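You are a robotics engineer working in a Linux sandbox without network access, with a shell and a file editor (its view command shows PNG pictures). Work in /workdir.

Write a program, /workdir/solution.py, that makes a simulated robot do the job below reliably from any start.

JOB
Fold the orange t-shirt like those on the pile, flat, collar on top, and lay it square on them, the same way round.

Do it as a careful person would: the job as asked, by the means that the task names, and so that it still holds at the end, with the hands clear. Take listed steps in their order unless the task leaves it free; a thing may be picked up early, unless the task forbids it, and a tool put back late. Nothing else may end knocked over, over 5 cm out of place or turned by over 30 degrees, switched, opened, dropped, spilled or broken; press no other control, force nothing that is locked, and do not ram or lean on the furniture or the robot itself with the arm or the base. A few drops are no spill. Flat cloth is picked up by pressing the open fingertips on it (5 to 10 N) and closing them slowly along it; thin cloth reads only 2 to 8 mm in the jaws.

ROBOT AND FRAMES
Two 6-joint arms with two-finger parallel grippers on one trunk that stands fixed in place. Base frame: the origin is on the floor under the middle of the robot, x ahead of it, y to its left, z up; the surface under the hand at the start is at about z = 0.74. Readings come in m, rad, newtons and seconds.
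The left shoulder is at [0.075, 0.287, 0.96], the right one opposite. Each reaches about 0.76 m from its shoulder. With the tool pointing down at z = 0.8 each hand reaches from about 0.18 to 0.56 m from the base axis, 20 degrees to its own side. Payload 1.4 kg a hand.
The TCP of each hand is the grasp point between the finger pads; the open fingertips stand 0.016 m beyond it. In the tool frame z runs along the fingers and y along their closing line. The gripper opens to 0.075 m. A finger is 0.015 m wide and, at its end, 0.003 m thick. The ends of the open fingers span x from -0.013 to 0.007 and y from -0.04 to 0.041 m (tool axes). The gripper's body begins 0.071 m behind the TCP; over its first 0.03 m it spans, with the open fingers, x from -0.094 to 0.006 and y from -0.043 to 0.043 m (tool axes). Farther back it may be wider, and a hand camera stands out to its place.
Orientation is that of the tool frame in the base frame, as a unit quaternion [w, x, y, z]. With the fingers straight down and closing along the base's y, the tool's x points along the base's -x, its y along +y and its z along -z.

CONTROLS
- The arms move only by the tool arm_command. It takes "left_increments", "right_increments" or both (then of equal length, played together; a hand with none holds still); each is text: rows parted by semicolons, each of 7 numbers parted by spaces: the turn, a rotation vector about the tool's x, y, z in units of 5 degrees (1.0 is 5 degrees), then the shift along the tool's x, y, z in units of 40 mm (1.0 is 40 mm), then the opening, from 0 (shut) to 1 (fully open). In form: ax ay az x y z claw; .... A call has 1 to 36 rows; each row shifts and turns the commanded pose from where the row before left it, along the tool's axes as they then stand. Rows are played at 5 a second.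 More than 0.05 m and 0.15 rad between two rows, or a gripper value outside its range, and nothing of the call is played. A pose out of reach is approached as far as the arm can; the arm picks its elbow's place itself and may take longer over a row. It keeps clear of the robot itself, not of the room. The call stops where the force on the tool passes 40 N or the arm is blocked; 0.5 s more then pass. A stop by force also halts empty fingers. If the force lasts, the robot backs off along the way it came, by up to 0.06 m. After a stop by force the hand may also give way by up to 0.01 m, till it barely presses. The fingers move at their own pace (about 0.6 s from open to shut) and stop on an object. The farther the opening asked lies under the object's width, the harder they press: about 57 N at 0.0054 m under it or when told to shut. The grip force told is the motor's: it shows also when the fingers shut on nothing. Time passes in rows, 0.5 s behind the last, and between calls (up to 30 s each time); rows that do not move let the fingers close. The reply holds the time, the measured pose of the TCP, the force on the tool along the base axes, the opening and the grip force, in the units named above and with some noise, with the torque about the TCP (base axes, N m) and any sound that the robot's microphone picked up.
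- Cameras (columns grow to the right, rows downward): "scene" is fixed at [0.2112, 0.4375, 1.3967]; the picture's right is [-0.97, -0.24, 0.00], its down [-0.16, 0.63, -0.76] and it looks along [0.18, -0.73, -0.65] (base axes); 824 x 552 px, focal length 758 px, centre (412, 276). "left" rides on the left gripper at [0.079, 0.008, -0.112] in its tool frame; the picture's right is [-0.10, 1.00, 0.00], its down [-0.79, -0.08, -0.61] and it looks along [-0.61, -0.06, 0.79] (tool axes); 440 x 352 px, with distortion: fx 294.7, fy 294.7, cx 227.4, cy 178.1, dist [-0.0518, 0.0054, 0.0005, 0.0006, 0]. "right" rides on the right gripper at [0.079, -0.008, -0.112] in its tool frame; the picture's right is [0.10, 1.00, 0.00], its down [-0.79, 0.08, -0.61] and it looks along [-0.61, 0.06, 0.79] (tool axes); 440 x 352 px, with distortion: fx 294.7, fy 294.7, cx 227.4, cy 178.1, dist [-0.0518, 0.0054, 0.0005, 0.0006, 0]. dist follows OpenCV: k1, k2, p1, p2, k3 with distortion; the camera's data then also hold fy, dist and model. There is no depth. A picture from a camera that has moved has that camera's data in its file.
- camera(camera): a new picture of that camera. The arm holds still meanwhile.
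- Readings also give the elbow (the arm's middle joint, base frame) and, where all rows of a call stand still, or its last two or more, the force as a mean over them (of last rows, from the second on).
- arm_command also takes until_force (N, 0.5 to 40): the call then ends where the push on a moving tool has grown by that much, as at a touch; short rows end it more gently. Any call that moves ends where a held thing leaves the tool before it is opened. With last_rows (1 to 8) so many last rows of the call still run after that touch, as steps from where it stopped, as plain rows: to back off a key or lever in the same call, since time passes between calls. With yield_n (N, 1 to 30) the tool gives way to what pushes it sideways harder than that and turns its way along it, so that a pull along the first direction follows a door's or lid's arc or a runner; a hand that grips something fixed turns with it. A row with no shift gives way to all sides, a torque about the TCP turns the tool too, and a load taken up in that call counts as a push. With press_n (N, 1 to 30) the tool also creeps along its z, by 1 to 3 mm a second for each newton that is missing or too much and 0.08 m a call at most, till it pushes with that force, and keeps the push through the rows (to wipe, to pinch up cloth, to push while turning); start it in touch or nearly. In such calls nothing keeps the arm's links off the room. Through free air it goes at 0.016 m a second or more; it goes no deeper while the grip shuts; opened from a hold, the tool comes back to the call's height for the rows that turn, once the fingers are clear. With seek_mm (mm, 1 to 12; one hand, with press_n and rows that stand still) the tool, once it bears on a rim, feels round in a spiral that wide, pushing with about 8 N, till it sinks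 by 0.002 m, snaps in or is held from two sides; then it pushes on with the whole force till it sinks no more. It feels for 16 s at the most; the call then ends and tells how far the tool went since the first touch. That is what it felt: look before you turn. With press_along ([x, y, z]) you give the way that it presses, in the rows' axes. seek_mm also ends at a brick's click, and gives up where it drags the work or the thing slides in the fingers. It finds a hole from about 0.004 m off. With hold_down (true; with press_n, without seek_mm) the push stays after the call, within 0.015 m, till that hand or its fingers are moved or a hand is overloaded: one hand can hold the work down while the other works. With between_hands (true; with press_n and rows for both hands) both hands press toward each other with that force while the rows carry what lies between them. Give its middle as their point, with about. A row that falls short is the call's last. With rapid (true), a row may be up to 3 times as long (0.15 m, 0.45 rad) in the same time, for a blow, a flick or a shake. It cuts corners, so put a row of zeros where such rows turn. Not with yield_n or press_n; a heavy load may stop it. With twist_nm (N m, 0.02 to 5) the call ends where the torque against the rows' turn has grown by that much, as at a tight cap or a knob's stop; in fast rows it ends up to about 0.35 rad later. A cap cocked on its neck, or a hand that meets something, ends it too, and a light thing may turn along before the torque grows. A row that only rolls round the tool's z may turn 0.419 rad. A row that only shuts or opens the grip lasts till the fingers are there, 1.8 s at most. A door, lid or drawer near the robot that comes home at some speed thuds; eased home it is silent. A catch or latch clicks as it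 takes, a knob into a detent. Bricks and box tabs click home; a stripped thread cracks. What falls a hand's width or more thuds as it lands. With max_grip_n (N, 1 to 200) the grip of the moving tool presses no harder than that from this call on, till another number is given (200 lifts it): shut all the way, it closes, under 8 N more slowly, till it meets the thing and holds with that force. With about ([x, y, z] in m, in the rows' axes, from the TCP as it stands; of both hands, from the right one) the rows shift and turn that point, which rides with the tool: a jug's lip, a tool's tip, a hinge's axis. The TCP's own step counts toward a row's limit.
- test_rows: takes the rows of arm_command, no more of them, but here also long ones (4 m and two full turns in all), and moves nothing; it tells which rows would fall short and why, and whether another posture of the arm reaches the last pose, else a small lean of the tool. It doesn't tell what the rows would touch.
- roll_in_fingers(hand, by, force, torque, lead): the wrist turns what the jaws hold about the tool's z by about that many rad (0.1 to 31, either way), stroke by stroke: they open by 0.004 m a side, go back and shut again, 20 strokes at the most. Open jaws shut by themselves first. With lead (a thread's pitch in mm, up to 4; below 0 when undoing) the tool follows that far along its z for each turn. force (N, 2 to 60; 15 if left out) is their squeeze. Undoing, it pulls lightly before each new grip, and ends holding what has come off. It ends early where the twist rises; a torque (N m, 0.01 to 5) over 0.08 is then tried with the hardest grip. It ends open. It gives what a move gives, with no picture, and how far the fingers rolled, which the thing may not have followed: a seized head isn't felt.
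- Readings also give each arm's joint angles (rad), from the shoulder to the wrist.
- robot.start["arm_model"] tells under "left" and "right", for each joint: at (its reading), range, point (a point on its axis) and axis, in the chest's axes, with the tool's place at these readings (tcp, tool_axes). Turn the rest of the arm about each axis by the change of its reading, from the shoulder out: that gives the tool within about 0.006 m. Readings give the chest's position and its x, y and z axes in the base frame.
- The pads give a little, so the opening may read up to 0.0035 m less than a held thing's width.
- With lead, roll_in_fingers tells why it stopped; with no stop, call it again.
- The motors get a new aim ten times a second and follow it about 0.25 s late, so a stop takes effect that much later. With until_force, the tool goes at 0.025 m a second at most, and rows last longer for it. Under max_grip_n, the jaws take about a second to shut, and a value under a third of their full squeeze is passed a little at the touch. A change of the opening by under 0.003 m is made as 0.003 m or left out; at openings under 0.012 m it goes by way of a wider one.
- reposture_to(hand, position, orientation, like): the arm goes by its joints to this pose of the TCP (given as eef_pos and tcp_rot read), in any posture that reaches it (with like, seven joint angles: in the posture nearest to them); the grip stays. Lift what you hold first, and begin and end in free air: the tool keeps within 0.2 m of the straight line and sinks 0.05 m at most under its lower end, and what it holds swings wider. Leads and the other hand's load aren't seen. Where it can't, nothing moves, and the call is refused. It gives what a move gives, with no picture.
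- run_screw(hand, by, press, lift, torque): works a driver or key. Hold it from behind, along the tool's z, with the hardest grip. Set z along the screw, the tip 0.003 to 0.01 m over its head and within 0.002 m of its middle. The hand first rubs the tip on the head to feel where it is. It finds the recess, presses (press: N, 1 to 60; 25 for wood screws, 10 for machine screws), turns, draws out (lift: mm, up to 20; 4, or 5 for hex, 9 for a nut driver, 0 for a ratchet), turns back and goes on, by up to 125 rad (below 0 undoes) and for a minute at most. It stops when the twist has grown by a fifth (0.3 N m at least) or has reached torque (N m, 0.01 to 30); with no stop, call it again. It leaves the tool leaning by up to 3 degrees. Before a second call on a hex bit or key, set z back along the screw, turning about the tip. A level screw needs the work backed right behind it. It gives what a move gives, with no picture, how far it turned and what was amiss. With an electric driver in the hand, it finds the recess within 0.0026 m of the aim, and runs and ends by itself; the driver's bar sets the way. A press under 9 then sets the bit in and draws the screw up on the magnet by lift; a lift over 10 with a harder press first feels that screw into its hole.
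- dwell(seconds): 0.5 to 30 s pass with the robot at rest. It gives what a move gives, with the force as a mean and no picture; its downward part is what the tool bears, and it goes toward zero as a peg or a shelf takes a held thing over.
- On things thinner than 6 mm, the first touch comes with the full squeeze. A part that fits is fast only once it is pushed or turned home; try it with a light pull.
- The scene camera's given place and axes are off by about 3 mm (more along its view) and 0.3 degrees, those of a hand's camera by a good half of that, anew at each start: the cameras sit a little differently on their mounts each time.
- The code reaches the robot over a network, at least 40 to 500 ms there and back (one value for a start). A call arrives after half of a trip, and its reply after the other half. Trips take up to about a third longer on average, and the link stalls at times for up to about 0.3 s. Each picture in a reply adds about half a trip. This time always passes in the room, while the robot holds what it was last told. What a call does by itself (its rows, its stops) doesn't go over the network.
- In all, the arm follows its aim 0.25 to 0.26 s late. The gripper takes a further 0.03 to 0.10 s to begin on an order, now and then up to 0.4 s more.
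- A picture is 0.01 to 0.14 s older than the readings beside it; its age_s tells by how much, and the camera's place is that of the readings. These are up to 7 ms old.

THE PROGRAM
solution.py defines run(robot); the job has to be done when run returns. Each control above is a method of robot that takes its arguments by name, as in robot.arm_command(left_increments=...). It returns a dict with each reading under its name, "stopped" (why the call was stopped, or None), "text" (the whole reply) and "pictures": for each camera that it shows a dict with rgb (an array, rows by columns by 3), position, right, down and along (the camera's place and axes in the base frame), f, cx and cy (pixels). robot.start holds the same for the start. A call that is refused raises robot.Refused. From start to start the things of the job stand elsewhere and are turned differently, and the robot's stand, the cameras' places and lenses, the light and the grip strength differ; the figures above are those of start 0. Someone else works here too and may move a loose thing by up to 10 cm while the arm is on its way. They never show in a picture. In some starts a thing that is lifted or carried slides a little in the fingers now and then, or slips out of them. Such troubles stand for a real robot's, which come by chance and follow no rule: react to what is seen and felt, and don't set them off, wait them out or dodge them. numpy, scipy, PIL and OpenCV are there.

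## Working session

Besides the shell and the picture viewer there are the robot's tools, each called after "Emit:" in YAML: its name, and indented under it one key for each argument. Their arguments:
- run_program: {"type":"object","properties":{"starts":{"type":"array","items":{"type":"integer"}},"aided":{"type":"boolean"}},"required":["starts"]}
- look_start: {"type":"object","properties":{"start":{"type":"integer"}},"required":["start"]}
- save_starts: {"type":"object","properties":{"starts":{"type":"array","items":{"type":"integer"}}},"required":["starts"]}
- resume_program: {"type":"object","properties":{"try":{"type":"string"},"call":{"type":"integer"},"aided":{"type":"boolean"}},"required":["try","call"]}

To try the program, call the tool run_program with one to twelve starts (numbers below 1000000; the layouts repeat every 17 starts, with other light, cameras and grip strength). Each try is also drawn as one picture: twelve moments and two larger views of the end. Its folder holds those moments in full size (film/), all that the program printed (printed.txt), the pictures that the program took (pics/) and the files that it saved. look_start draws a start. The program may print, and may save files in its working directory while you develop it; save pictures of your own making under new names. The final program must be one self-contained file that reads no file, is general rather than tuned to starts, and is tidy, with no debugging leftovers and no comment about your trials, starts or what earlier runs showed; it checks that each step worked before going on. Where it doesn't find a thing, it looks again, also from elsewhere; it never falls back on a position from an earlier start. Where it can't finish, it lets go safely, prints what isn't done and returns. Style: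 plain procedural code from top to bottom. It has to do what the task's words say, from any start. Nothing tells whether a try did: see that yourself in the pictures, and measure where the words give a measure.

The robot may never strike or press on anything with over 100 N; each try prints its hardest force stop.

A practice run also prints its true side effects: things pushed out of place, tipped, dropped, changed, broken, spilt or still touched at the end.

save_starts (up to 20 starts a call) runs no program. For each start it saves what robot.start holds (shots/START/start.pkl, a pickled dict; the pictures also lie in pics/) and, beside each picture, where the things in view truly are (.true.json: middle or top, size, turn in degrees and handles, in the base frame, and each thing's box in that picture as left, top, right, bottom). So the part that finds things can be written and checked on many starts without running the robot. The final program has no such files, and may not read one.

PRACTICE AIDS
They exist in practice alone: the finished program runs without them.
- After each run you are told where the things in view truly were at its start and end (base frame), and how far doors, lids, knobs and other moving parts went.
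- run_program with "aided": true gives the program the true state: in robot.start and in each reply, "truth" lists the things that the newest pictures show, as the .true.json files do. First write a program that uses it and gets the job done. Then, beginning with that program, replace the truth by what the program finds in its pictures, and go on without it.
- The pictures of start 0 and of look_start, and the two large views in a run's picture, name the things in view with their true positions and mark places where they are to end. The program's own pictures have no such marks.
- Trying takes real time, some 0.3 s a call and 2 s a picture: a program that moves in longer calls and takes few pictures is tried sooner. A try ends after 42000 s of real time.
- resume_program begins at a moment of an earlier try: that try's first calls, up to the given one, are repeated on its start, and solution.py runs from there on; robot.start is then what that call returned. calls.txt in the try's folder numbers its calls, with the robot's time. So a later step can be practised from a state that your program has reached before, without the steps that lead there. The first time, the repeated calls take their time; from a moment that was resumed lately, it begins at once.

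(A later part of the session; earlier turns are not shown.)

```bash
cd /workdir/dev && ls && wc -l src/*.py && cat src/a_arm.py
```

```text
camerr.py
crop.py
e1.py
e2.py
e3.py
ed.py
env.py
fake.py
fin.py
gm_left.npy
gm_right.npy
kin.py
lg.sh
lib.py
lib0.py
lib1.py
lib2.py
log.pkl
mk.sh
mont.py
old
ov.py
src
state.pkl
t.py
t10.py
t11.py
t12.py
t13.py
t14.py
t15.py
t16.py
t17.py
t18.py
t19.py
t2.py
t20.py
t21.py
t22.py
t23.py
t24.py
t3.py
t4.py
t5.py
t6.py
t7.py
t8.py
t9.py
vis0.py
  323 src/a_arm.py
  299 src/b_see.py
  109 src/c_cloth.py
  335 src/d_job.py
   64 src/dbg.py
   35 src/x50.py
   36 src/x51.py
   36 src/x52.py
 1237 total
from contextlib import suppress

import cv2
import numpy as np
from scipy.linalg import block_diag
from scipy.spatial.transform import Rotation

HANDS = ("left", "right")
SIDE = {"left": 1, "right": -1}
OTHER = {"left": "right", "right": "left"}
TABLE = 0.74
PILE_TOP = TABLE + 0.041
OPEN = 0.075
UP = np.array([0.0, 0.0, 1.0])

state = {}


class Trouble(Exception):
    """A step has failed; the text tells what is not done."""


# ---------------------------------------------------------------- geometry

def turn(vector):
    return Rotation.from_rotvec(vector).as_matrix()


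def heading(degrees):
    return np.array([np.cos(np.radians(degrees)), np.sin(np.radians(degrees)), 0.0])


def bearing(vector):
    return np.degrees(np.arctan2(vector[1], vector[0]))


def wrapped(angle):
    return (angle + np.pi) % (2 * np.pi) - np.pi


def unit(vector):
    return vector / (np.linalg.norm(vector, axis=-1, keepdims=True) + 1e-12)


def tool(yaw, tilt=0.0, toward=None):
    """Fingers down and closing across the heading yaw; their tips lean by tilt toward a heading."""
    axis = heading((yaw if toward is None else toward) - 90)
    return turn(np.radians(tilt) * axis) @ turn(np.radians(yaw) * UP) @ np.diag([-1.0, 1.0, -1.0])


def placed(outline, frame):
    """An outline's points on the table for a frame (x, y, yaw in rad, scale)."""
    c, s = np.cos(frame[2]), np.sin(frame[2])
    return frame[:2] + frame[3] * np.asarray(outline) @ np.array([[c, s], [-s, c]])


def within(points, frame):
    """Points on the table as along and across a frame."""
    return placed(np.asarray(points)[..., :2] - frame[:2], np.array([0, 0, -frame[2], 1]))


def blend(a, b, share):
    return a @ turn(share * Rotation.from_matrix(a.T @ b).as_rotvec())


# ---------------------------------------------------------------- the arms' build

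UPPER_ARM, FOREARM, FOREARM_BEND = 0.264, 0.2523, 0.2409
WRIST, HAND_LENGTH, HAND_OFFSET = 0.074, 0.1664, 0.0439
# Balls that stand for the hand: x, y, z (tool axes), radius, and the way that they follow the opening.
HAND_BALLS = np.array([[x, s * y, z, radius, s * follows] for s in (-1, 1) for x, y, z, radius, follows in (
    (0.003, 0.002, 0.011, 0.01, 0.5), (-0.002, 0.018, -0.02, 0.012, 0.5), (-0.062, 0.023, -0.057, 0.008, 0.5),
    (-0.004, 0.051, -0.053, 0.014, 0), (-0.085, 0.051, -0.068, 0.012, 0))]
    + [[-0.05, 0, -0.11, 0.028, 0], [-0.046, 0, -0.17, 0.036, 0], [0.089, 0, -0.125, 0.012, 0], [0.028, 0, -0.115, 0.013, 0]])
FINGERTIPS = [0, 5]
SAG = np.array([0, 0.01, 0, 0.025, 0, 0])
STAND_FRONT, STAND_TOP = 0.163, 0.864


def shoulder(hand):
    return np.array([0.06, 0.3 * SIDE[hand], 0.96])


def joints(hand, position, axes):
    """Joint angles for tool poses, and how far the elbow has to stretch."""
    x, y, z = axes[..., 0], axes[..., 1], axes[..., 2]
    wrist = position - HAND_LENGTH * z - HAND_OFFSET * x - shoulder(hand)
    swing = np.arctan2(wrist[..., 1], wrist[..., 0])
    c, s = np.cos(swing), np.sin(swing)
    pitch = np.arctan2(-z[..., 2], z[..., 0] * c + z[..., 1] * s)
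    yaw = np.arcsin(np.clip(z[..., 1] * c - z[..., 0] * s, -1, 1))
    back = np.stack([np.sin(pitch) * c, np.sin(pitch) * s, np.cos(pitch)], -1)
    roll = np.arctan2((y * back).sum(-1), -(x * back).sum(-1))
    out = np.hypot(wrist[..., 0], wrist[..., 1]) - 0.02 - WRIST * np.cos(pitch)
    high = wrist[..., 2] + WRIST * np.sin(pitch)
    stretch = np.hypot(out, high)
    span, rise = np.clip(stretch, 0.05, UPPER_ARM + FOREARM - 1e-6), np.arctan2(high, out)
    upper = rise + np.arccos(np.clip((UPPER_ARM ** 2 + span ** 2 - FOREARM ** 2) / (2 * UPPER_ARM * span), -1, 1))
    fore = rise - np.arccos(np.clip((FOREARM ** 2 + span ** 2 - UPPER_ARM ** 2) / (2 * FOREARM * span), -1, 1))
    fore = fore - FOREARM_BEND
    return np.stack([swing, np.pi / 2 - upper, upper - fore, pitch + fore, yaw, roll], -1), stretch


def links_of(hand, angles):
    """The places of shoulder, elbow and wrist, the way the wrist points, and the normal of the arm's plane."""
    swing, lift, elbow, pitch = (angles[..., k, None] for k in range(4))
    out = np.cos(swing) * [1, 0, 0] + np.sin(swing) * [0, 1, 0]
    upper = np.pi / 2 - lift
    fore = upper - elbow
    ways = [np.cos(a) * out + np.sin(a) * UP for a in (upper, fore + FOREARM_BEND, fore - pitch)]
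    root = shoulder(hand) + 0.02 * out
    bend = root + UPPER_ARM * ways[0]
    return root, bend, bend + FOREARM * ways[1], ways[2], np.cross(UP, out)


def tool_pose(hand, angles):
    """Tool poses for joint angles."""
    _, _, wrist, way, across = links_of(hand, angles)
    yaw, roll = angles[..., 4, None], angles[..., 5, None]
    back = np.cross(way, across)
    z = np.cos(yaw) * way + np.sin(yaw) * across
    x = -np.cos(roll) * back + np.sin(roll) * np.cross(back, z)
    return wrist + WRIST * way + HAND_LENGTH * z + HAND_OFFSET * x, np.stack([x, np.cross(z, x), z], -1)


def balls_of(hand, position, axes, gap):
    """Centres and radii of balls that fill the hand and the arm, for true poses, as the controller sees them."""
    angles = joints(hand, position - state["local"][hand], axes)[0] - state["offsets"][hand]
    position, axes = tool_pose(hand, angles)
    local = HAND_BALLS[:, :3] + np.multiply.outer(gap, HAND_BALLS[:, 4:] * [0, 1, 0])
    root, bend, wrist, way, across = links_of(hand, angles)
    arm = [(wrist, 0.03), (wrist + WRIST * way + 0.063 * np.cross(way, across), 0.036), (bend, 0.07)]
    arm += [(bend + f * (wrist - bend), 0.045) for f in (0.25, 0.5, 0.75)]
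    arm += [(bend + f * (root - bend), 0.045) for f in (0.25, 0.5)]
    centres = np.concatenate([position[..., None, :] + np.einsum("...ij,...kj->...ki", axes, local),
                              np.stack([centre for centre, _ in arm], -2)], -2)
    return centres, np.r_[HAND_BALLS[:, 3], [radius for _, radius in arm]]


def overlaps(a, b):
    """By how many metres each pair from two sets of balls is closer than it should be."""
    apart = np.linalg.norm(a[0][..., :, None, :] - b[0][..., None, :, :], axis=-1)
    return (0.018 + a[1][:, None] + b[1] - apart).reshape(*apart.shape[:-2], -1)


def shifted(hand, position, axes, offsets):
    """The pose that results when the joints stand off by these angles."""
    angles = joints(hand, position, axes)[0]
    (p0, r0), (p1, r1) = tool_pose(hand, angles), tool_pose(hand, angles + offsets)
    return position + p1 - p0, r1 @ np.swapaxes(r0, -1, -2) @ axes


def strains(hand, position, axes, gap):
    """By how many metres true poses overstep the arm's reach, its joints' ends, the stand, the table and the pile."""
    angles, stretch = joints(hand, position - state["local"][hand], axes)
    angles = angles - state["offsets"][hand]
    centres, radii = balls = balls_of(hand, position, axes, gap)
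    front, top = centres[..., 0] - STAND_FRONT - 0.004, centres[..., 2] - STAND_TOP - 0.009
    stand = np.where((front > 0) & (top > 0), np.hypot(front, top), np.maximum(front, top))
    table = np.delete(TABLE - 0.004 + radii - centres[..., 2], FINGERTIPS, -1)
    if "pile" in state:
        beyond = np.abs(within(centres[..., :len(HAND_BALLS), :], state["pile"]["frame"])) - state["pile"]["outline"][2]
        beyond = np.concatenate([beyond, centres[..., :len(HAND_BALLS), 2:] - PILE_TOP], -1)
        clear = np.linalg.norm(np.maximum(beyond, 0), axis=-1) + np.minimum(beyond.max(-1), 0)
        table = np.concatenate([table, HAND_BALLS[:, 3] - 0.004 - clear], -1)
    reach = np.stack([0.19 - stretch, stretch - 0.508, 0.2 * (-1.2 - angles[..., 1])], -1)
    return np.concatenate([reach, 0.2 * (np.abs(angles[..., 3:]) - [1.5, 1.45, 2.0]), radii - stand, table], -1), balls


def tcp_for(tip, axes, gap=0.0):
    """The TCP that puts the middle between the fingertips over tip, their lowest corner at its height."""
    lever = axes @ np.array([-0.003, 0, 0.016])
    lever[..., 2] -= 0.01 * np.abs(axes[..., 2, 0]) + (gap / 2 + 0.002) * np.abs(axes[..., 2, 1])
    return tip - lever


def tip_of(pose):
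    return pose[0] - tcp_for(np.zeros(3), pose[1], pose[2])


def plan(goals, weights=None, smooth=1.0):
    """Poses for each hand's list of (tip, axes, gap) goals, turned no more than reach and room call for.

    A hand's weights tell how much a turn about the vertical, the tool's x and the tool's y is shunned.
    """
    hands, count = list(goals), max(len(path) for path in goals.values())
    tips, wanted, gaps = ({hand: np.array([path[min(k, len(path) - 1)][part] for k in range(count)])
                           for hand, path in goals.items()} for part in range(3))
    size = 3 * len(hands)

    def poses_of(turns):
        poses = {}
        for k, hand in enumerate(hands):
            yaw, lean, tilt = (turn((turns[..., 3 * k + i, None] * axis).reshape(-1, 3)).reshape(*turns.shape[:-1], 3, 3)
                               for i, axis in enumerate((UP, [1, 0, 0], [0, 1, 0])))
            axes = yaw @ wanted[hand] @ lean @ tilt
            poses[hand] = tcp_for(tips[hand], axes, gaps[hand]), axes, gaps[hand]
        return poses

    def faults_of(turns):
        faults, balls = zip(*[strains(hand, *pose) for hand, pose in poses_of(turns).items()])
        return np.concatenate(faults + ((overlaps(*balls),) if len(balls) == 2 else ()), -1)

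    prior = np.kron(np.eye(count), np.diag(np.ravel([(weights or {}).get(hand, (1, 1, 1)) for hand in hands]) ** 2))
    steps = np.kron(np.diff(np.eye(count), axis=0), np.eye(size))
    prior = prior + smooth ** 2 * steps.T @ steps
    turns = np.zeros((count, size))
    for round_ in range(45):
        faults = faults_of(turns + 1e-4 * np.eye(size + 1, size, -1)[:, None])
        softness = 0.0012 + 0.01 * 0.85 ** round_
        costs = 0.15 * np.logaddexp(0, faults / softness)
        slopes = (costs[1:] - costs[0]) / 1e-4
        normal = prior + block_diag(*np.einsum("ink,jnk->nij", slopes, slopes))
        step = -np.linalg.solve(normal, prior @ turns.ravel() + np.einsum("ink,nk->ni", slopes, costs[0]).ravel())
        turns += 0.6 * step.reshape(count, size) / max(1, np.abs(step).max() / 0.25)
    worst = faults_of(turns).max(-1)
    if worst.max() > 0.004:
        raise Trouble("out of reach: " + ", ".join(f"{hand} hand at {tips[hand][worst.argmax()].round(2)}" for hand in hands))
    return {hand: list(zip(*poses)) for hand, poses in poses_of(turns).items()}


def pose_near(hand, tip, axes, gap=0.0):
    return plan({hand: [(tip, axes, gap)]})[hand][0]


# ---------------------------------------------------------------- moving

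def read_pose(hand):
    w, x, y, z = state["reply"][hand + "_tcp_rot"]
    return np.array(state["reply"][hand + "_eef_pos"]), Rotation.from_quat([x, y, z, w]).as_matrix()


def gap_of(hand):
    return state["reply"][hand + "_finger_gap"]


def true_pose(hand):
    position, axes = shifted(hand, *read_pose(hand), state["offsets"][hand])
    return position + state["local"][hand], axes, gap_of(hand)


def to_command(hand, pose):
    position, axes = shifted(hand, pose[0] - state["local"][hand], pose[1], -state["offsets"][hand])
    return position + state["push"][hand], axes, pose[2]


def aim_of(hand):
    """The true pose that the hand was last sent to."""
    position, axes, gap = state["command"][hand]
    position, axes = shifted(hand, position - state["push"][hand], axes, state["offsets"][hand])
    return position + state["local"][hand], axes, gap


def rows_between(a, b, step):
    angle = Rotation.from_matrix(a[1].T @ b[1]).magnitude()
    return max(1, int(np.ceil(max(np.linalg.norm(b[0] - a[0]) / step, angle / 0.145) - 0.02)))


def move(paths, step=0.04):
    """Lead the hands through their lists of true poses (TCP, axes, gap), in step with each other."""
    length = max(len(path) for path in paths.values())
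    poses = {hand: [state["command"][hand]] for hand in paths}
    for k in range(length):
        goals = {hand: to_command(hand, path[min(k, len(path) - 1)]) for hand, path in paths.items()}
        count = max(rows_between(poses[hand][-1], goals[hand], step) for hand in paths)
        for hand, b in goals.items():
            a = poses[hand][-1]
            poses[hand] += [(a[0] + (b[0] - a[0]) * f, blend(a[1], b[1], f), a[2] + (b[2] - a[2]) * f)
                            for f in np.arange(1, count + 1) / count]
    for first in range(0, len(next(iter(poses.values()))) - 1, 36):
        rows = {}
        for hand in paths:
            part = poses[hand][first:first + 37]
            rows[hand + "_increments"] = ";".join(row_text(a, b) for a, b in zip(part, part[1:]))
            state["command"][hand] = part[-1]
        reply = state["reply"] = state["robot"].arm_command(**rows)
        short = max(np.linalg.norm(read_pose(hand)[0] - state["command"][hand][0]) for hand in paths)
        if reply["stopped"] or ("out of reach" in reply["text"] and short > 0.02):
            for hand in paths:
                state["command"][hand] = (*read_pose(hand), state["command"][hand][2])
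            raise Trouble(f"the arm fell short of its way ({reply['stopped'] or 'out of reach'})")


def row_text(a, b):
    angles = np.degrees(Rotation.from_matrix(a[1].T @ b[1]).as_rotvec()) / 5
    shift = a[1].T @ (b[0] - a[0]) / 0.04
    return " ".join(f"{value:.5f}" for value in (*angles, *shift, np.clip(b[2] / OPEN, 0, 1)))


def travel(goals):
    """Take empty hands to these poses by evenly turning joints, keeping them off the table."""
    paths = {}
    for hand, goal in goals.items():
        state["local"][hand], state["push"][hand] = np.zeros(3), np.zeros(3)
        start = aim_of(hand)
        a, b = joints(hand, *start[:2])[0], joints(hand, *goal[:2])[0]
        positions, axes = tool_pose(hand, a + (b - a) * np.linspace(0, 1, 121)[1:-1, None])
        lowest = min(start[0][2], goal[0][2], 0.9)
        paths[hand] = [start] + [(np.maximum(p, [-1, -1, lowest]), r, goal[2]) for p, r in zip(positions, axes)] + [goal]
    keep = [0]
    for k in range(1, 120):
        if any(rows_between(path[keep[-1]], path[k + 1], 0.045) > 1 for path in paths.values()):
            keep.append(k)
    move({hand: [path[k] for k in keep[1:] + [120]] for hand, path in paths.items()}, 0.048)


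def parked(hand):
    return np.array([0.3, 0.45 * SIDE[hand], 0.95]), tool(20 * SIDE[hand], 15), OPEN


def park(hands=HANDS):
    away = [hand for hand in hands if np.linalg.norm(aim_of(hand)[0] - parked(hand)[0]) > 0.03]
    if away:
        travel({hand: parked(hand) for hand in away})


def begin(robot):
    state.update(robot=robot, reply=robot.start, offsets={}, local={}, push={}, command={}, repeats=0)
    for hand in HANDS:
        state["offsets"][hand] = SAG.copy()
        state["local"][hand], state["push"][hand] = np.zeros(3), np.zeros(3)
        state["command"][hand] = (*read_pose(hand), min(gap_of(hand), OPEN))
```

```bash
cd /workdir/dev && cat src/c_cloth.py
```

```text
# ---------------------------------------------------------------- handling cloth

def plan_pinches(wishes, gap, lean=0.0, weights=(1, 8, 0.7)):
    """Pinches of edges for (spot, inward heading) wishes: one finger stands on spot, the other one closes toward it.

    Leaning outward, the hand puts more of its push on the outer finger. A repeated step leans a little differently.
    """
    goals, lean = {}, lean + (0, -2, 2)[state["repeats"] % 3]
    for hand, (spot, inward) in wishes.items():
        easy = 0.6 * bearing(spot - shoulder(hand)[:2])
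        axes = tool(easy + (inward - easy) % 180 - 90, lean, inward)
        goals[hand] = [(np.r_[spot, TABLE + height] - heading(inward) * opening / 2, axes, opening)
                       for height, opening in ((0.04, gap), (-0.005, gap), (-0.005, 0.0))]
    grasps = {}
    for hand, poses in plan(goals, dict.fromkeys(goals, weights), 20).items():
        spot, inward = wishes[hand]
        axes = poses[1][1]
        across = unit(axes[:, 1] * [1, 1, 0]) * np.sign(axes[:, 1] @ heading(inward))
        grasps[hand] = {"spot": np.array(spot), "axes": axes, "across": across, "gap": gap}
        log("   pinch", hand, np.round(spot, 3), "change", round(bearing(across) - inward), "lean", np.degrees(axes[2, 1]).round(), "tilt", np.degrees(np.arcsin(axes[2, 0])).round())  #D
    return grasps


def pinch_pose(grasp, height, gap=None):
    gap = grasp["gap"] if gap is None else gap
    tip = np.r_[grasp["spot"], height] - grasp["across"] * gap / 2
    return tcp_for(tip, grasp["axes"], gap), grasp["axes"], gap


def goal_over(grasp, height):
    return tip_of(pinch_pose(grasp, TABLE + height)), grasp["axes"], grasp["gap"]


def poses_for(goals, weights=None):
    return {hand: path[0] for hand, path in plan({hand: [goal] for hand, goal in goals.items()}, weights).items()}


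def hover(grasp, height=0.026):
    return [pinch_pose(grasp, TABLE + height)] * 2


def make_up_lag(hand):
    state["push"][hand] = state["command"][hand][0] - read_pose(hand)[0]


def settle(hand, shirt, spread=0.02):
    """Close over an edge of the shirt, see by how much the hand is off the place where it is thought to be."""
    view = take_view(hand)
    edges, height = edges_of(view, orange(view["rgb"]), 3), FORMS[shirt["form"]][2]
    near = np.linalg.norm(on_plane(edges[0], camera_pose(view), height)[0] - true_pose(hand)[0][:2], axis=1) < 0.11
    edges, outline = (edges[0][near], edges[1][near]), placed(shirt["outline"], shirt["frame"])
    error, misses = fit_edges([edges], lambda x: ([camera_pose(view, error=x)], outline),
                              np.array([0.008] * 3 + [spread, spread, 0.0005]), height, 0.03)
    note("settle", hand, (error[3:5] * 1000).round(), round(share_on(misses), 2), len(misses[0]))  #D
    if len(misses[0]) < 25 or share_on(misses) < 0.4 or np.linalg.norm(error[3:]) > 0.055 * share_on(misses):
        raise Trouble(f"the shirt's edge is not under the {hand} hand")
    state["local"][hand] = error[3:]


def pinch(grasps, press=0.005):
    """From hovering, press the open fingertips on the table, and shut them with the inner one staying where it is."""
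    feeling = dict(grasps)
    for hand in grasps:
        make_up_lag(hand)
    move({hand: [pinch_pose(grasp, TABLE + z) for z in (0.012, 0.003, -0.004)] for hand, grasp in feeling.items()})
    for depth in (0.004, 0.009, 0.014, 0.019):
        for hand in list(feeling):
            height = tip_of(true_pose(hand))[2] - TABLE
            log("   touch", hand, round(height * 1000, 1), depth)  #D
            if height + depth > 0.004:
                state["local"][hand][2] += 0.001 - height
                state["push"][hand][2] = np.clip(state["push"][hand][2], -0.004, 0)
                del feeling[hand]
        if not feeling:
            break
        move({hand: [pinch_pose(grasp, TABLE - depth - 0.005)] for hand, grasp in feeling.items()})
    move({hand: [pinch_pose(grasp, TABLE - press, gap) for gap in np.r_[np.linspace(grasp["gap"], 0, 8), 0]]
          for hand, grasp in grasps.items()})
    for hand in grasps:
        state["push"][hand] = np.zeros(3)
    check_hold(grasps)


def check_hold(hands):
    for hand in hands:
        if gap_of(hand) < 0.0007:
            raise Trouble(f"the {hand} hand has no hold of the shirt")


def brush_off(tip, axes, onward):
    """Goals that let go at tip and stroke the pinched bit of cloth flat on the way out."""
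    return [(tip + onward * far + UP * high, axes, 0.014)
            for far, high in ((0, 0), (0, 0), (0.015, 0.002), (0.03, 0.005), (0.036, 0.03), (0.036, 0.07))]


def let_go():
    """Open the hands where they are, raise those that are low, and take them aside."""
    for hand in HANDS:
        state["push"][hand] = np.zeros(3)
        position, axes, held = true_pose(hand)
        if position[2] < 0.9:
            gap, eased = max(held, 0.03), position + 0.004 * UP
            clear = np.maximum(tip_of((position, axes, gap)) + 0.09 * UP, [0.24, -1, 0])
            with suppress(Trouble):
                move({hand: [(eased, axes, held)] + [(eased, axes, gap)] * 3 + [(position + 0.03 * UP, axes, gap)]})
            with suppress(Trouble):
                move(plan({hand: [(clear, axes, gap)]}))
    park()
```

```bash
cd /workdir/dev && cat src/d_job.py src/dbg.py mk.sh
```

```text
# ---------------------------------------------------------------- finding the shirt and the pile

WORK = np.array([0.45, -0.03])
HEM_RANGE = 0.168, 0.225


def survey(scene):
    """Find the flat shirt from high and low with both hands' cameras, and set the arms' readings right by it."""
    views = []
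    for hand in HANDS:
        park([OTHER[hand]])
        views.append(look_at(hand, WORK))
        travel({hand: (np.array([0.27, 0.07 * SIDE[hand], 0.96]), tool(0), OPEN)})
        views.append(take_view(hand))
    park()
    frame, _ = search(votes_for(views, orange, CLOTH), SHIRT, np.arange(-180, 180, 4))
    frame, offsets, misses = calibrate(views + [scene], frame)
    note("survey", frame, [round(share_on([miss]), 2) for miss in misses])  #D
    if min(share_on([miss]) for miss in misses[:-1]) < 0.5:
        raise Trouble("the orange t-shirt is not found lying flat")
    state["offsets"] = offsets
    return {"form": "flat", "frame": frame, "outline": SHIRT}


def find_pile(first=(0.43, 0.4)):
    """The frame and the outline of the pile's top shirt, which has its print toward the fold."""
    for target in np.array([first, (0.33, 0.48), (0.52, 0.32), (0.45, 0.1)]):
        view = look_at("left", target)
        frame, area = search_form(votes_for([view], blue, PILE_TOP), "folded", np.arange(-90, 90, 4))
        if area > 0.02:
            break
    else:
        raise Trouble("the pile is not found")
    if np.linalg.norm(frame[:2] - target) > 0.025:
        target, view = frame[:2], look_at("left", frame[:2])
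    fits = [fit_form([view], "folded", frame + [0, 0, quarters * np.pi / 2, 0], blue, 0.021) for quarters in range(4)]
    spot = np.mgrid[-0.07:-0.035:0.005, -0.015:0.016:0.005].reshape(2, -1).T
    mask = blue(view["rgb"])

    def print_share(fit):
        where, shown = pixels_of(view, np.c_[placed(spot, fit["frame"]), np.full(len(spot), PILE_TOP)])
        return np.mean(shown & ~mask[where])

    pile = max(fits, key=print_share)
    pile["frame"][2] = wrapped(pile["frame"][2])
    note("pile", pile["frame"], np.array([print_share(fit) for fit in fits]))  #D
    if pile["match"] < 0.5 or print_share(pile) < 0.4:
        raise Trouble("the way round of the pile's shirts is not seen")
    return pile | {"seen at": target}


def see_unfolded(frame):
    """Tell how far the shirt, last seen at frame, has been folded, and where it lies."""
    views = look_with_both(WORK)
    votes = votes_for(views, orange, CLOTH)
    found = {form: search_form(votes, form, np.degrees(frame[2]) + np.arange(-24, 25, 3)) for form in FORMS}
    note("forms", np.array([area for _, area in found.values()]))  #D
    form = max(found, key=lambda name: found[name][1])
    shirt = fit_form(views, form, np.r_[found[form][0][:3], frame[3]])
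    if shirt["match"] < 0.45:
        raise Trouble("the shirt is out of shape")
    if form == "folded":
        shirt["frame"][2] += np.pi
    return shirt


def see_folded(target, yaw, pile):
    """Find the folded shirt, turned by about yaw, on the table or on the pile."""
    for _ in range(3):
        view = look_at("left", target)
        frame, area = search_form(votes_for([view], orange, TABLE + 0.03), "folded", np.degrees(yaw) + np.arange(-39, 40, 3))
        if area > 0.02 and np.linalg.norm(frame[:2] - target) < 0.1:
            on_pile = np.linalg.norm(frame[:2] - pile["frame"][:2]) < 0.12
            return fit_form([view], "folded", frame, orange, (PILE_TOP - TABLE) * on_pile) | {"on pile": on_pile}
        target = frame[:2] if area > 0.005 else WORK + [0, 0.15]
    raise Trouble("the folded shirt is not found")


# ---------------------------------------------------------------- folding

def fold_side(shirt, side, goal, half_width):
    """Take a side by hem corner and cuff, draw the shirt to the goal frame, and lay that side over."""
    far, near = HANDS[::side]
    frame, yaw = shirt["frame"], np.degrees(goal[2])
    held = {near: (0.014, 0.158), far: (0.376, 0.256)}
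    grasps = {}
    for hand, (along, across) in held.items():
        wish = placed([along, side * across], frame), np.degrees(frame[2]) - 90 * side
        grasps |= plan_pinches({hand: wish}, 0.045, 4.5 if hand == near else 0.5)

    def arc(hand, share, at=goal, taut=0.0):
        along, across = held[hand]
        radius, angle = across - half_width - 0.0025, np.pi * share
        landing = 0.012 if hand == near else 0.014 + 0.006 * (side < 0)
        height = TABLE + 0.008 + (landing - 0.008) * share + (0.9 if hand == near else 0.8) * radius * np.sin(angle)
        axes = grasps[hand]["axes"] if hand == far else tool(yaw, 22, yaw + 90 * side)
        return np.r_[placed([along, side * (across - radius * (1 - np.cos(angle) - taut))], at), height], axes, 0.0

    fixed = (20, 20, 20)
    waiting = np.r_[placed([0.33, 0], frame)[0], 0.4 * side, 0.86], tool(0, 25), 0.045
    past_stand = np.maximum(goal_over(grasps[near], 0.04)[0], [0.215, -1, 0]), tool(yaw, -28), 0.045
    ready = poses_for({near: (past_stand[0] + 0.04 * UP, *past_stand[1:])}) | poses_for({far: waiting})
    travel(ready)
    move(plan({near: [past_stand] * 2}))
    settle(near, shirt)
    move({near: hover(grasps[near])})
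    pinch({near: grasps[near]}, 0.006)
    aside = poses_for({near: arc(near, 0.08, frame), far: goal_over(grasps[far], 0.026)}, {far: fixed})[near]
    above = poses_for({far: goal_over(grasps[far], 0.07)})[far]
    move({near: [pinch_pose(grasps[near], TABLE + 0.01, 0.0), aside], far: [ready[far]] * 2 + [above] + hover(grasps[far])})
    check_hold([near])
    settle(far, shirt)
    pinch({far: grasps[far]})
    if np.any(goal != frame):
        move(plan({hand: [arc(hand, 0.1, frame)] + [arc(hand, 0.2, frame + f * (goal - frame), 0.08 * f)
                                                    for f in np.linspace(0, 1, 6)] for hand in held}), 0.03)
        check_hold(HANDS)
        show()  #D
        shares = np.linspace(0.3, 1, 7)
    else:
        shares = np.linspace(0, 1, 9)[1:]
    move(plan({hand: [arc(hand, share) for share in shares] for hand in held}), 0.035)
    for hand in held:
        make_up_lag(hand)
    move(plan({hand: brush_off(*arc(hand, 1)[:2], heading(yaw - 90 * side)) for hand in held}))


def work_frame(frame):
    """Where the flat shirt is drawn to, as far as a pull on its left side can: straight ahead and near."""
    if frame[1] + 0.3 * frame[2] > -0.02:
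        return frame
    nearest = placed(SHIRT[[0, -1]], frame)[:, 0].min()
    sideways = -frame[1]
    along = np.clip(max(0.225, nearest - 0.012) - frame[0], -0.6 * max(sideways, 0), 0.2 * max(sideways, 0))
    return np.array([frame[0] + along, 0, 0, frame[3]])


def fold_in_half(shirt):
    """Take the shoulders and roll the upper half low over the lower one, so that the sleeves stay inside.

    The upper half is laid a little to the left, as drawing the shirt on to the pile will shift it back.
    """
    frame, yaw = shirt["frame"], np.degrees(shirt["frame"][2])
    held = {hand: shirt["outline"][corner] - [0.022, 0.022 * SIDE[hand]] for hand, corner in zip(HANDS, (2, -3))}
    grasps = plan_pinches({hand: (placed(held[hand], frame), yaw + 180 + 45 * SIDE[hand]) for hand in HANDS}, 0.055, 0, (2, 8, 0.5))
    start, end, aside = held["left"][0], 0.054, shirt["outline"][[0, -1], 1].mean() + 0.008
    way = [(start - 0.002, 0.02, 0), (start - 0.015, 0.05, 0.05), (start - 0.05, 0.075, 0.2), (start - 0.1, 0.085, 0.4),
           (start - 0.155, 0.085, 0.6), (start - 0.21, 0.085, 0.8), (start - 0.26, 0.085, 0.9),
           (end + 0.1, 0.075, 1), (end + 0.05, 0.06, 1), (end + 0.015, 0.04, 1), (end, 0.02, 1)]

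    def goal(hand, along, height, turned):
        across = held[hand][1] + 0.004 * SIDE[hand] * min(1, 3 * turned) + aside * turned
        axes = tool(yaw - SIDE[hand] * (45 + 90 * turned), 40 - 25 * turned)
        return np.r_[placed([along, across], frame), TABLE + height], axes, 0.0

    travel(poses_for({hand: goal_over(grasps[hand], 0.07) for hand in HANDS}))
    move({hand: hover(grasps[hand], 0.032) for hand in HANDS})
    for hand in HANDS:
        settle(hand, shirt, 0.012)
    pinch(grasps, 0.009)
    move({hand: [pinch_pose(grasps[hand], TABLE, 0.0)] for hand in HANDS})
    move(plan({hand: [goal(hand, *point) for point in way] for hand in HANDS}), 0.035)
    for hand in HANDS:
        make_up_lag(hand)
    move(plan({hand: brush_off(*goal(hand, *way[-1])[:2], heading(yaw + 180 - 60 * SIDE[hand])) for hand in HANDS}))


# ---------------------------------------------------------------- moving the folded shirt

def slide(way, surface, lengthwise):
    """Press the left hand's open fingertips on the shirt, and lead them through (x, y, turn in rad) points.

    As far as the wrist allows, the fingertips stand side by side across the shirt, clear of its collar.
    """
    way = np.array(way)
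    rolls = way[:, 2] - np.radians([bearing(point[:2] - shoulder("left")[:2]) for point in way])
    easiest, slack = -(rolls.max() + rolls.min()) / 2, max(0.0, 1.7 - np.ptp(rolls) / 2)
    yaws = np.degrees(way[:, 2] + easiest + np.clip(wrapped(2 * (lengthwise - easiest)) / 2, -slack, slack))

    def goal(k, height):
        return np.r_[way[k, :2], surface + height], tool(yaws[k]), OPEN

    upright = {"left": (8, 4, 1)}
    travel(poses_for({"left": goal(0, 0.11)}))
    move(plan({"left": [goal(0, 0.06)] * 2}, upright))
    make_up_lag("left")
    move(plan({"left": [goal(0, height) for height in (0.04, 0.02, 0.008, 0.002)]}, upright))
    move(plan({"left": [goal(k, 0.002) for k in range(1, len(way))]}, upright), 0.025)
    move(plan({"left": [goal(-1, height) for height in (0.05, 0.11)]}, upright))


def slide_strip(frame):
    """Slide the shirt lengthwise by its leading part, till both its hem and its shoulders are within reach."""
    far = np.clip(frame[0], HEM_RANGE[0] + 0.02, HEM_RANGE[1] - 0.011) - frame[0]
    start = placed([0.3 if far > 0 else 0.14, 0], frame)
    shift = (far + 0.008 * np.sign(far)) * heading(np.degrees(frame[2]))[:2]
    slide([np.r_[start + share * shift, 0] for share in (0, 0.5, 1)], TABLE - 0.002, frame[2])


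def slide_folded(frame, goal, firmer):
    """Slide and turn the folded shirt on the table; a large turn is made where the table has room for it.

    The lower half lags in a turn, so the hand turns too far and comes back with the upper half.
    """
    angle = wrapped(goal[2] - frame[2])
    beyond = angle + np.clip(angle, -0.16, 0.16)
    points = [np.r_[frame[:2], 0], np.r_[goal[:2], beyond], np.r_[goal[:2], angle + 0.2 * (beyond - angle)]]
    if abs(angle) > np.pi / 4:
        points.insert(1, np.array([0.42, 0.02, beyond]))
    way = [points[0]]
        count = int(max(np.linalg.norm(b[:2] - a[:2]) / 0.025, abs(b[2] - a[2]) / 0.14)) + 1
        way += list(np.linspace(a, b, count + 1)[1:])
    slide(way, TABLE - 0.003 - firmer, frame[2])


def draw_on_pile(shirt, pile):
    """Pinch the edge that faces the pile, lift it and draw the shirt up on to the pile.

    The pinch lies toward the collar, or the hem's corner would hang down and get tucked under. So the shirt
    trails the hand a little aslant, and the hand ends with a swing that sets it square. The pile's top shirt
    slides easily: the shirt is drawn slowly, as a shallow ramp, and lowered only when its far edge is up.
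    """
    frame, place = shirt["frame"], pile["frame"]
    yaw, repeats = np.degrees(place[2]), min(state["repeats"], 2)
    held = np.array([0.02, shirt["outline"][1, 1] - 0.05 - 0.006 * repeats])
    grasp = plan_pinches({"left": (placed(held, frame), np.degrees(frame[2]) - 90)}, OPEN)["left"]
    start, end = within(grasp["spot"], place), np.array([held[0], 0.09])
    line = held[0] - 0.023 - 0.22 * within(placed([0, -0.1], frame), place)[0]

    def goal(across, height):
        along = np.interp(across, [start[1], start[1] + 0.08, end[1] - 0.06, end[1]], [start[0], line, line, end[0]])
        return np.r_[placed([along, across], place), TABLE + height], tool(yaw), 0.0

    lift = [(start[1] - 0.01, 0.045), (start[1] - 0.015, 0.08)]
    near = [(start[1] + 0.015, 0.12), (-0.14, 0.12), (-0.1, 0.12), (-0.06, 0.115)]
    cross = [(-0.02, 0.11), (0.03, 0.11), (end[1] - 0.018, 0.11), (end[1] - 0.008, 0.085), (end[1], 0.06)]
    path = plan({"left": [goal(*point) for point in lift + near + cross]})["left"]
    travel(poses_for({"left": goal_over(grasp, 0.11)}))
    move({"left": hover(grasp, 0.05)})
    show("left")  #D
    pinch({"left": grasp}, 0.065 * np.sum((grasp["spot"] - shoulder("left")[:2]) ** 2) - 0.004)
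    move({"left": [pinch_pose(grasp, TABLE + 0.015, 0.0)] + path[:2] + path[1:2]}, 0.02)
    show("left"); note("off", "gap", gap_of("left"))  #D
    if gap_of("left") < 0.0057 - 0.001 * repeats:
        move({"left": [path[0], pinch_pose(grasp, TABLE + 0.015, 0.0)] + [pinch_pose(grasp, TABLE + 0.015, 0.05)] * 2}, 0.02)
        raise Trouble("the left hand has not got all layers of the shirt")
    move({"left": path[2:4]}, 0.02)
    move({"left": path[4:7]}, 0.005)
    show("left")  #D
    move({"left": path[7:]}, 0.002)
    show()  #D
    tip, axes, _ = goal(*cross[-1])
    move(plan({"left": [(tip + 0.024 * heading(yaw + 90) + high * UP, axes, 0.052) for high in (0, 0.005, 0.03, 0.08)]}), 0.03)


# ---------------------------------------------------------------- the job

def offset_from(frame, goal):
    """How far a frame lies off a goal: along it, across it, and in degrees."""
    return np.r_[within(frame, goal), np.degrees(wrapped(frame[2] - goal[2]))]


def attempt(step, *arguments):
    """Do a step; if it fails, let go, so that the next look tells what is left to do."""
    try:
        step(*arguments)
        state["repeats"] = 0
    except Trouble as trouble:
        print(f"Trying again: {trouble}.")
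        state["repeats"] += 1
        let_go()


def fold(shirt, half_width):
    for _ in range(9):
        state["shirt"] = shirt  #D
        frame = shirt["frame"]
        if shirt["form"] == "flat":
            attempt(fold_side, shirt, 1, work_frame(frame), half_width)
        elif shirt["form"] == "half":
            attempt(fold_side, shirt, -1, frame, half_width)
        elif not HEM_RANGE[0] < frame[0] < HEM_RANGE[1]:
            attempt(slide_strip, frame)
        else:
            attempt(fold_in_half, shirt)
        shirt = see_unfolded(frame)
        show()  #D
        if shirt["form"] == "folded":
            return shirt
    raise Trouble("the shirt is not folded")


def beside(pile, table):
    """The frame next to the pile from which the shirt is drawn on to it; table holds the x of its two edges."""
    frame = np.r_[placed([0, -0.28], pile["frame"]), pile["frame"][2:]]
    corners = placed(pile["outline"], frame)[:, 0]
    shift = max(0.0, table[0] - 0.025 - corners.min()) + min(0.0, table[1] - corners.max())
    return np.r_[placed([shift / np.cos(frame[2]), 0], frame), frame[2:]]


def lay_on_pile(shirt, table):
    slides = 0
    for _ in range(10):
        state["shirt"] = shirt  #D
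        pile = state["pile"]
        goal = beside(pile, table)
        off = np.abs(offset_from(shirt["frame"], goal))
        note("off", offset_from(shirt["frame"], goal))  #D
        if (off > np.array([0.02, 0.018, 6]) + slides * np.array([0.008, 0.002, 3])).any():
            attempt(slide_folded, shirt["frame"], goal, 0.002 * min(slides, 2))
            shirt, slides = see_folded(goal[:2], goal[2], pile), slides + 1
            continue
        state["pile"] = find_pile(pile["seen at"])
        if np.linalg.norm(state["pile"]["frame"][:2] - pile["frame"][:2]) < 0.012:
            attempt(draw_on_pile, shirt, pile)
            shirt = see_folded(goal[:2] if state["repeats"] else pile["seen at"], goal[2], pile)
            if shirt["on pile"]:
                note("off", "pile", offset_from(shirt["frame"], pile["frame"]), shirt["outline"][2] * 2); show()  #D
                inspect(pile["frame"], dirs=(60,))  #D
                return
    raise Trouble("the shirt does not lie square on the pile")


def job():
    shirt = survey(make_view("scene", state["robot"].start["pictures"]["scene"]))
    reach = placed(SHIRT, shirt["frame"])[:, 0]
    table = reach.min() - 0.035, reach.max() + 0.02
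    state["pile"] = find_pile()
    half_width = np.clip(state["pile"]["outline"][1, 1] + 0.005, 0.1, 0.112)
    park()
    state.update(half_width=half_width, table=table)  #D
    lay_on_pile(fold(shirt, half_width), table)
    park()


import time, pickle, copy, base64
np.set_printoptions(precision=3, suppress=True, linewidth=170)
LOG=[]; SNAP={}; T0=time.time(); TXT=[]; TRUTH={}
def log(*a): TXT.append(' '.join(str(k) for k in a))
def note(*a):
    log('##',*a)
    if a[0] in ('EXC','!!','off'): print(f"[{state['robot'].n}]",*a)
def snap(): return copy.deepcopy({k:v for k,v in state.items() if k not in('robot','reply')})
class Spy:
    def __init__(s,robot,n=0): s.r=robot; s.start=robot.start; s.Refused=robot.Refused; s.n=n
    def __getattr__(s,name):
        def call(**k):
            import sys
            SNAP[s.n]=(SNAP.get(s.n,(snap(),))[0],snap())
            r=getattr(s.r,name)(**k); s.n+=1; SNAP[s.n]=(snap(),None)
            f=sys._getframe(1); tags=[]
            while f and len(tags)<4 and f.f_code.co_name!='run': tags.append(f.f_code.co_name); f=f.f_back
            tag='<'.join(t for t in tags if t not in ('move','take_view','job'))
            LOG.append((s.n,tag,{k:v for k,v in r.items() if k!='pictures'},state['command'].copy())); TRUTH.update({t['name']:t for t in r.get('truth',[])})
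            if name=='arm_command':
                for h in HANDS:
                    if h+'_increments' in k:
                        c=state['command'][h]; p=np.array(r[h+'_eef_pos']); w,x,y,z=r[h+'_tcp_rot']; R=Rotation.from_quat([x,y,z,w]).as_matrix()
                        log(f"[{s.n}] {tag} t={r['t']:.1f} w={time.time()-T0:.0f} n={k[h+'_increments'].count(';')+1} {h[0]} tip={tip_of((p,R,r[h+'_finger_gap'])).round(3)} err={((p-c[0])*1000).round()} F={np.round(r[h+'_ft_force'])} gap={r[h+'_finger_gap']} gf={r[h+'_finger_force']:.0f}")
                extra=[l for l in r['text'].split('\n') if not l.startswith(('left_','right_','chest','t:','left j','right j','stops so far'))]
                if extra: note('!!',extra)
            else: log(f"[{s.n}] {tag} {name} {k} w={time.time()-T0:.0f}")
            return r
        return call
VIEWS={}
_make_view=make_view
def make_view(name,picture):
    v=_make_view(name,picture); VIEWS[state['robot'].n]=v; return v
def dump():
    pickle.dump(LOG,open('log.pkl','wb')); SNAP['end']=snap(); pickle.dump(SNAP,open('state.pkl','wb')); open('log.txt','w').write('\n'.join(TXT)+'\n')
    pickle.dump({n:{k:x for k,x in v.items() if k!='rgb'}|{'hidden':np.packbits(v['hidden'])} for n,v in VIEWS.items()},open('views.pkl','wb'))
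RESUME=None
def run(robot):
    spy=Spy(robot,RESUME[0] if RESUME else 0)
    if RESUME:
        begin(spy); state.update(pickle.loads(base64.b64decode(RESUME[1])))
    else: begin(spy)
    try: job()
    except Exception as e:
        import traceback; note('EXC',repr(e),[f'{f.name}:{f.lineno}' for f in traceback.extract_tb(e.__traceback__)[1:]])
        if type(robot).__name__=='Fake': raise
    finally: dump()
def show(cam='scene'):
    take_view(cam); log('    ',[(k['name'][7:11],k['centre'],k['yaw']+90,k['tilt']) for k in TRUTH.values() if 'yaw' in k], [(k['corners'],k['top_z']) for k in TRUTH.values() if 'corners' in k])
def inspect(frame,hand='left',z=0.79,dirs=(0,60,120,180,270)):
    mount = orthonormal(np.array([[-0.1 * SIDE[hand], 1, 0], [-0.79, -0.08 * SIDE[hand], -0.61],[-0.61, -0.06 * SIDE[hand], 0.79]]).T)
    for d in dirs:
        dd,el,r,roll=(a.ravel() for a in np.meshgrid(np.radians(d+np.degrees(frame[2])+np.arange(-30,31,10)),np.radians(np.arange(15,56,5)),[0.24,0.28,0.32],np.radians(np.arange(0,360,15))))
        off=np.c_[np.cos(dd)*np.cos(el),np.sin(dd)*np.cos(el),np.sin(el)]; cam=np.r_[frame[:2],z]+r[:,None]*off; along=-off
        down=unit(-UP+along*along[:,2:]); down=down*np.cos(roll)[:,None]+np.cross(along,down)*np.sin(roll)[:,None]
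        axes=np.stack([np.cross(down,along),down,along],-1)@mount.T; places=cam-axes@np.array([0.079,0.008*SIDE[hand],-0.112])
        f,b=strains(hand,places,axes,OPEN); ang=joints(hand,places,axes)[0]
        good=(f<-0.004).all(1)&(np.abs(ang[:,3:])<[1.42,1.4,1.93]).all(1)&(places[:,0]>0.2)&((b[0][...,2]-b[1]).min(1)>0.84)&((b[0][...,1]+b[1]).max(1)<max(0.62,frame[1]+0.2))
        if not good.any(): log('no inspect',d); continue
        k=np.where(good,-el-0.5*np.abs(wrapped(dd-np.radians(d)-frame[2]))-0.1*np.abs(wrapped(roll)),-99).argmax()
        p,R,g=aim_of(hand)
        travel({hand:(np.r_[frame[:2]-[0.05,0],1.0],tool(0,20),OPEN)}); travel({hand:(places[k],axes[k],OPEN)}); take_view(hand)
#!/bin/sh
# mk.sh [experiment|-] [run call] : dev build; the state is that at the call's end (commands) with what was known before the next call
cd /workdir/dev/src; cat a_arm.py b_see.py c_cloth.py d_job.py dbg.py > /workdir/solution.py
if [ -n "$1" ] && [ "$1" != - ]; then cat "$1" >> /workdir/solution.py; fi
if [ -n "$2" ]; then python3 - "$2" "$3" >> /workdir/solution.py <<'P'
import sys,pickle,base64
S=pickle.load(open(f'/workdir/runs/{sys.argv[1]}/state.pkl','rb')); n=int(sys.argv[2])
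a,b=S[n]; s={**(b or S['end']),**{k:a[k] for k in ('command','local','push')}}
print(f"RESUME=({n},{base64.b64encode(pickle.dumps(s))!r})")
P
fi
```

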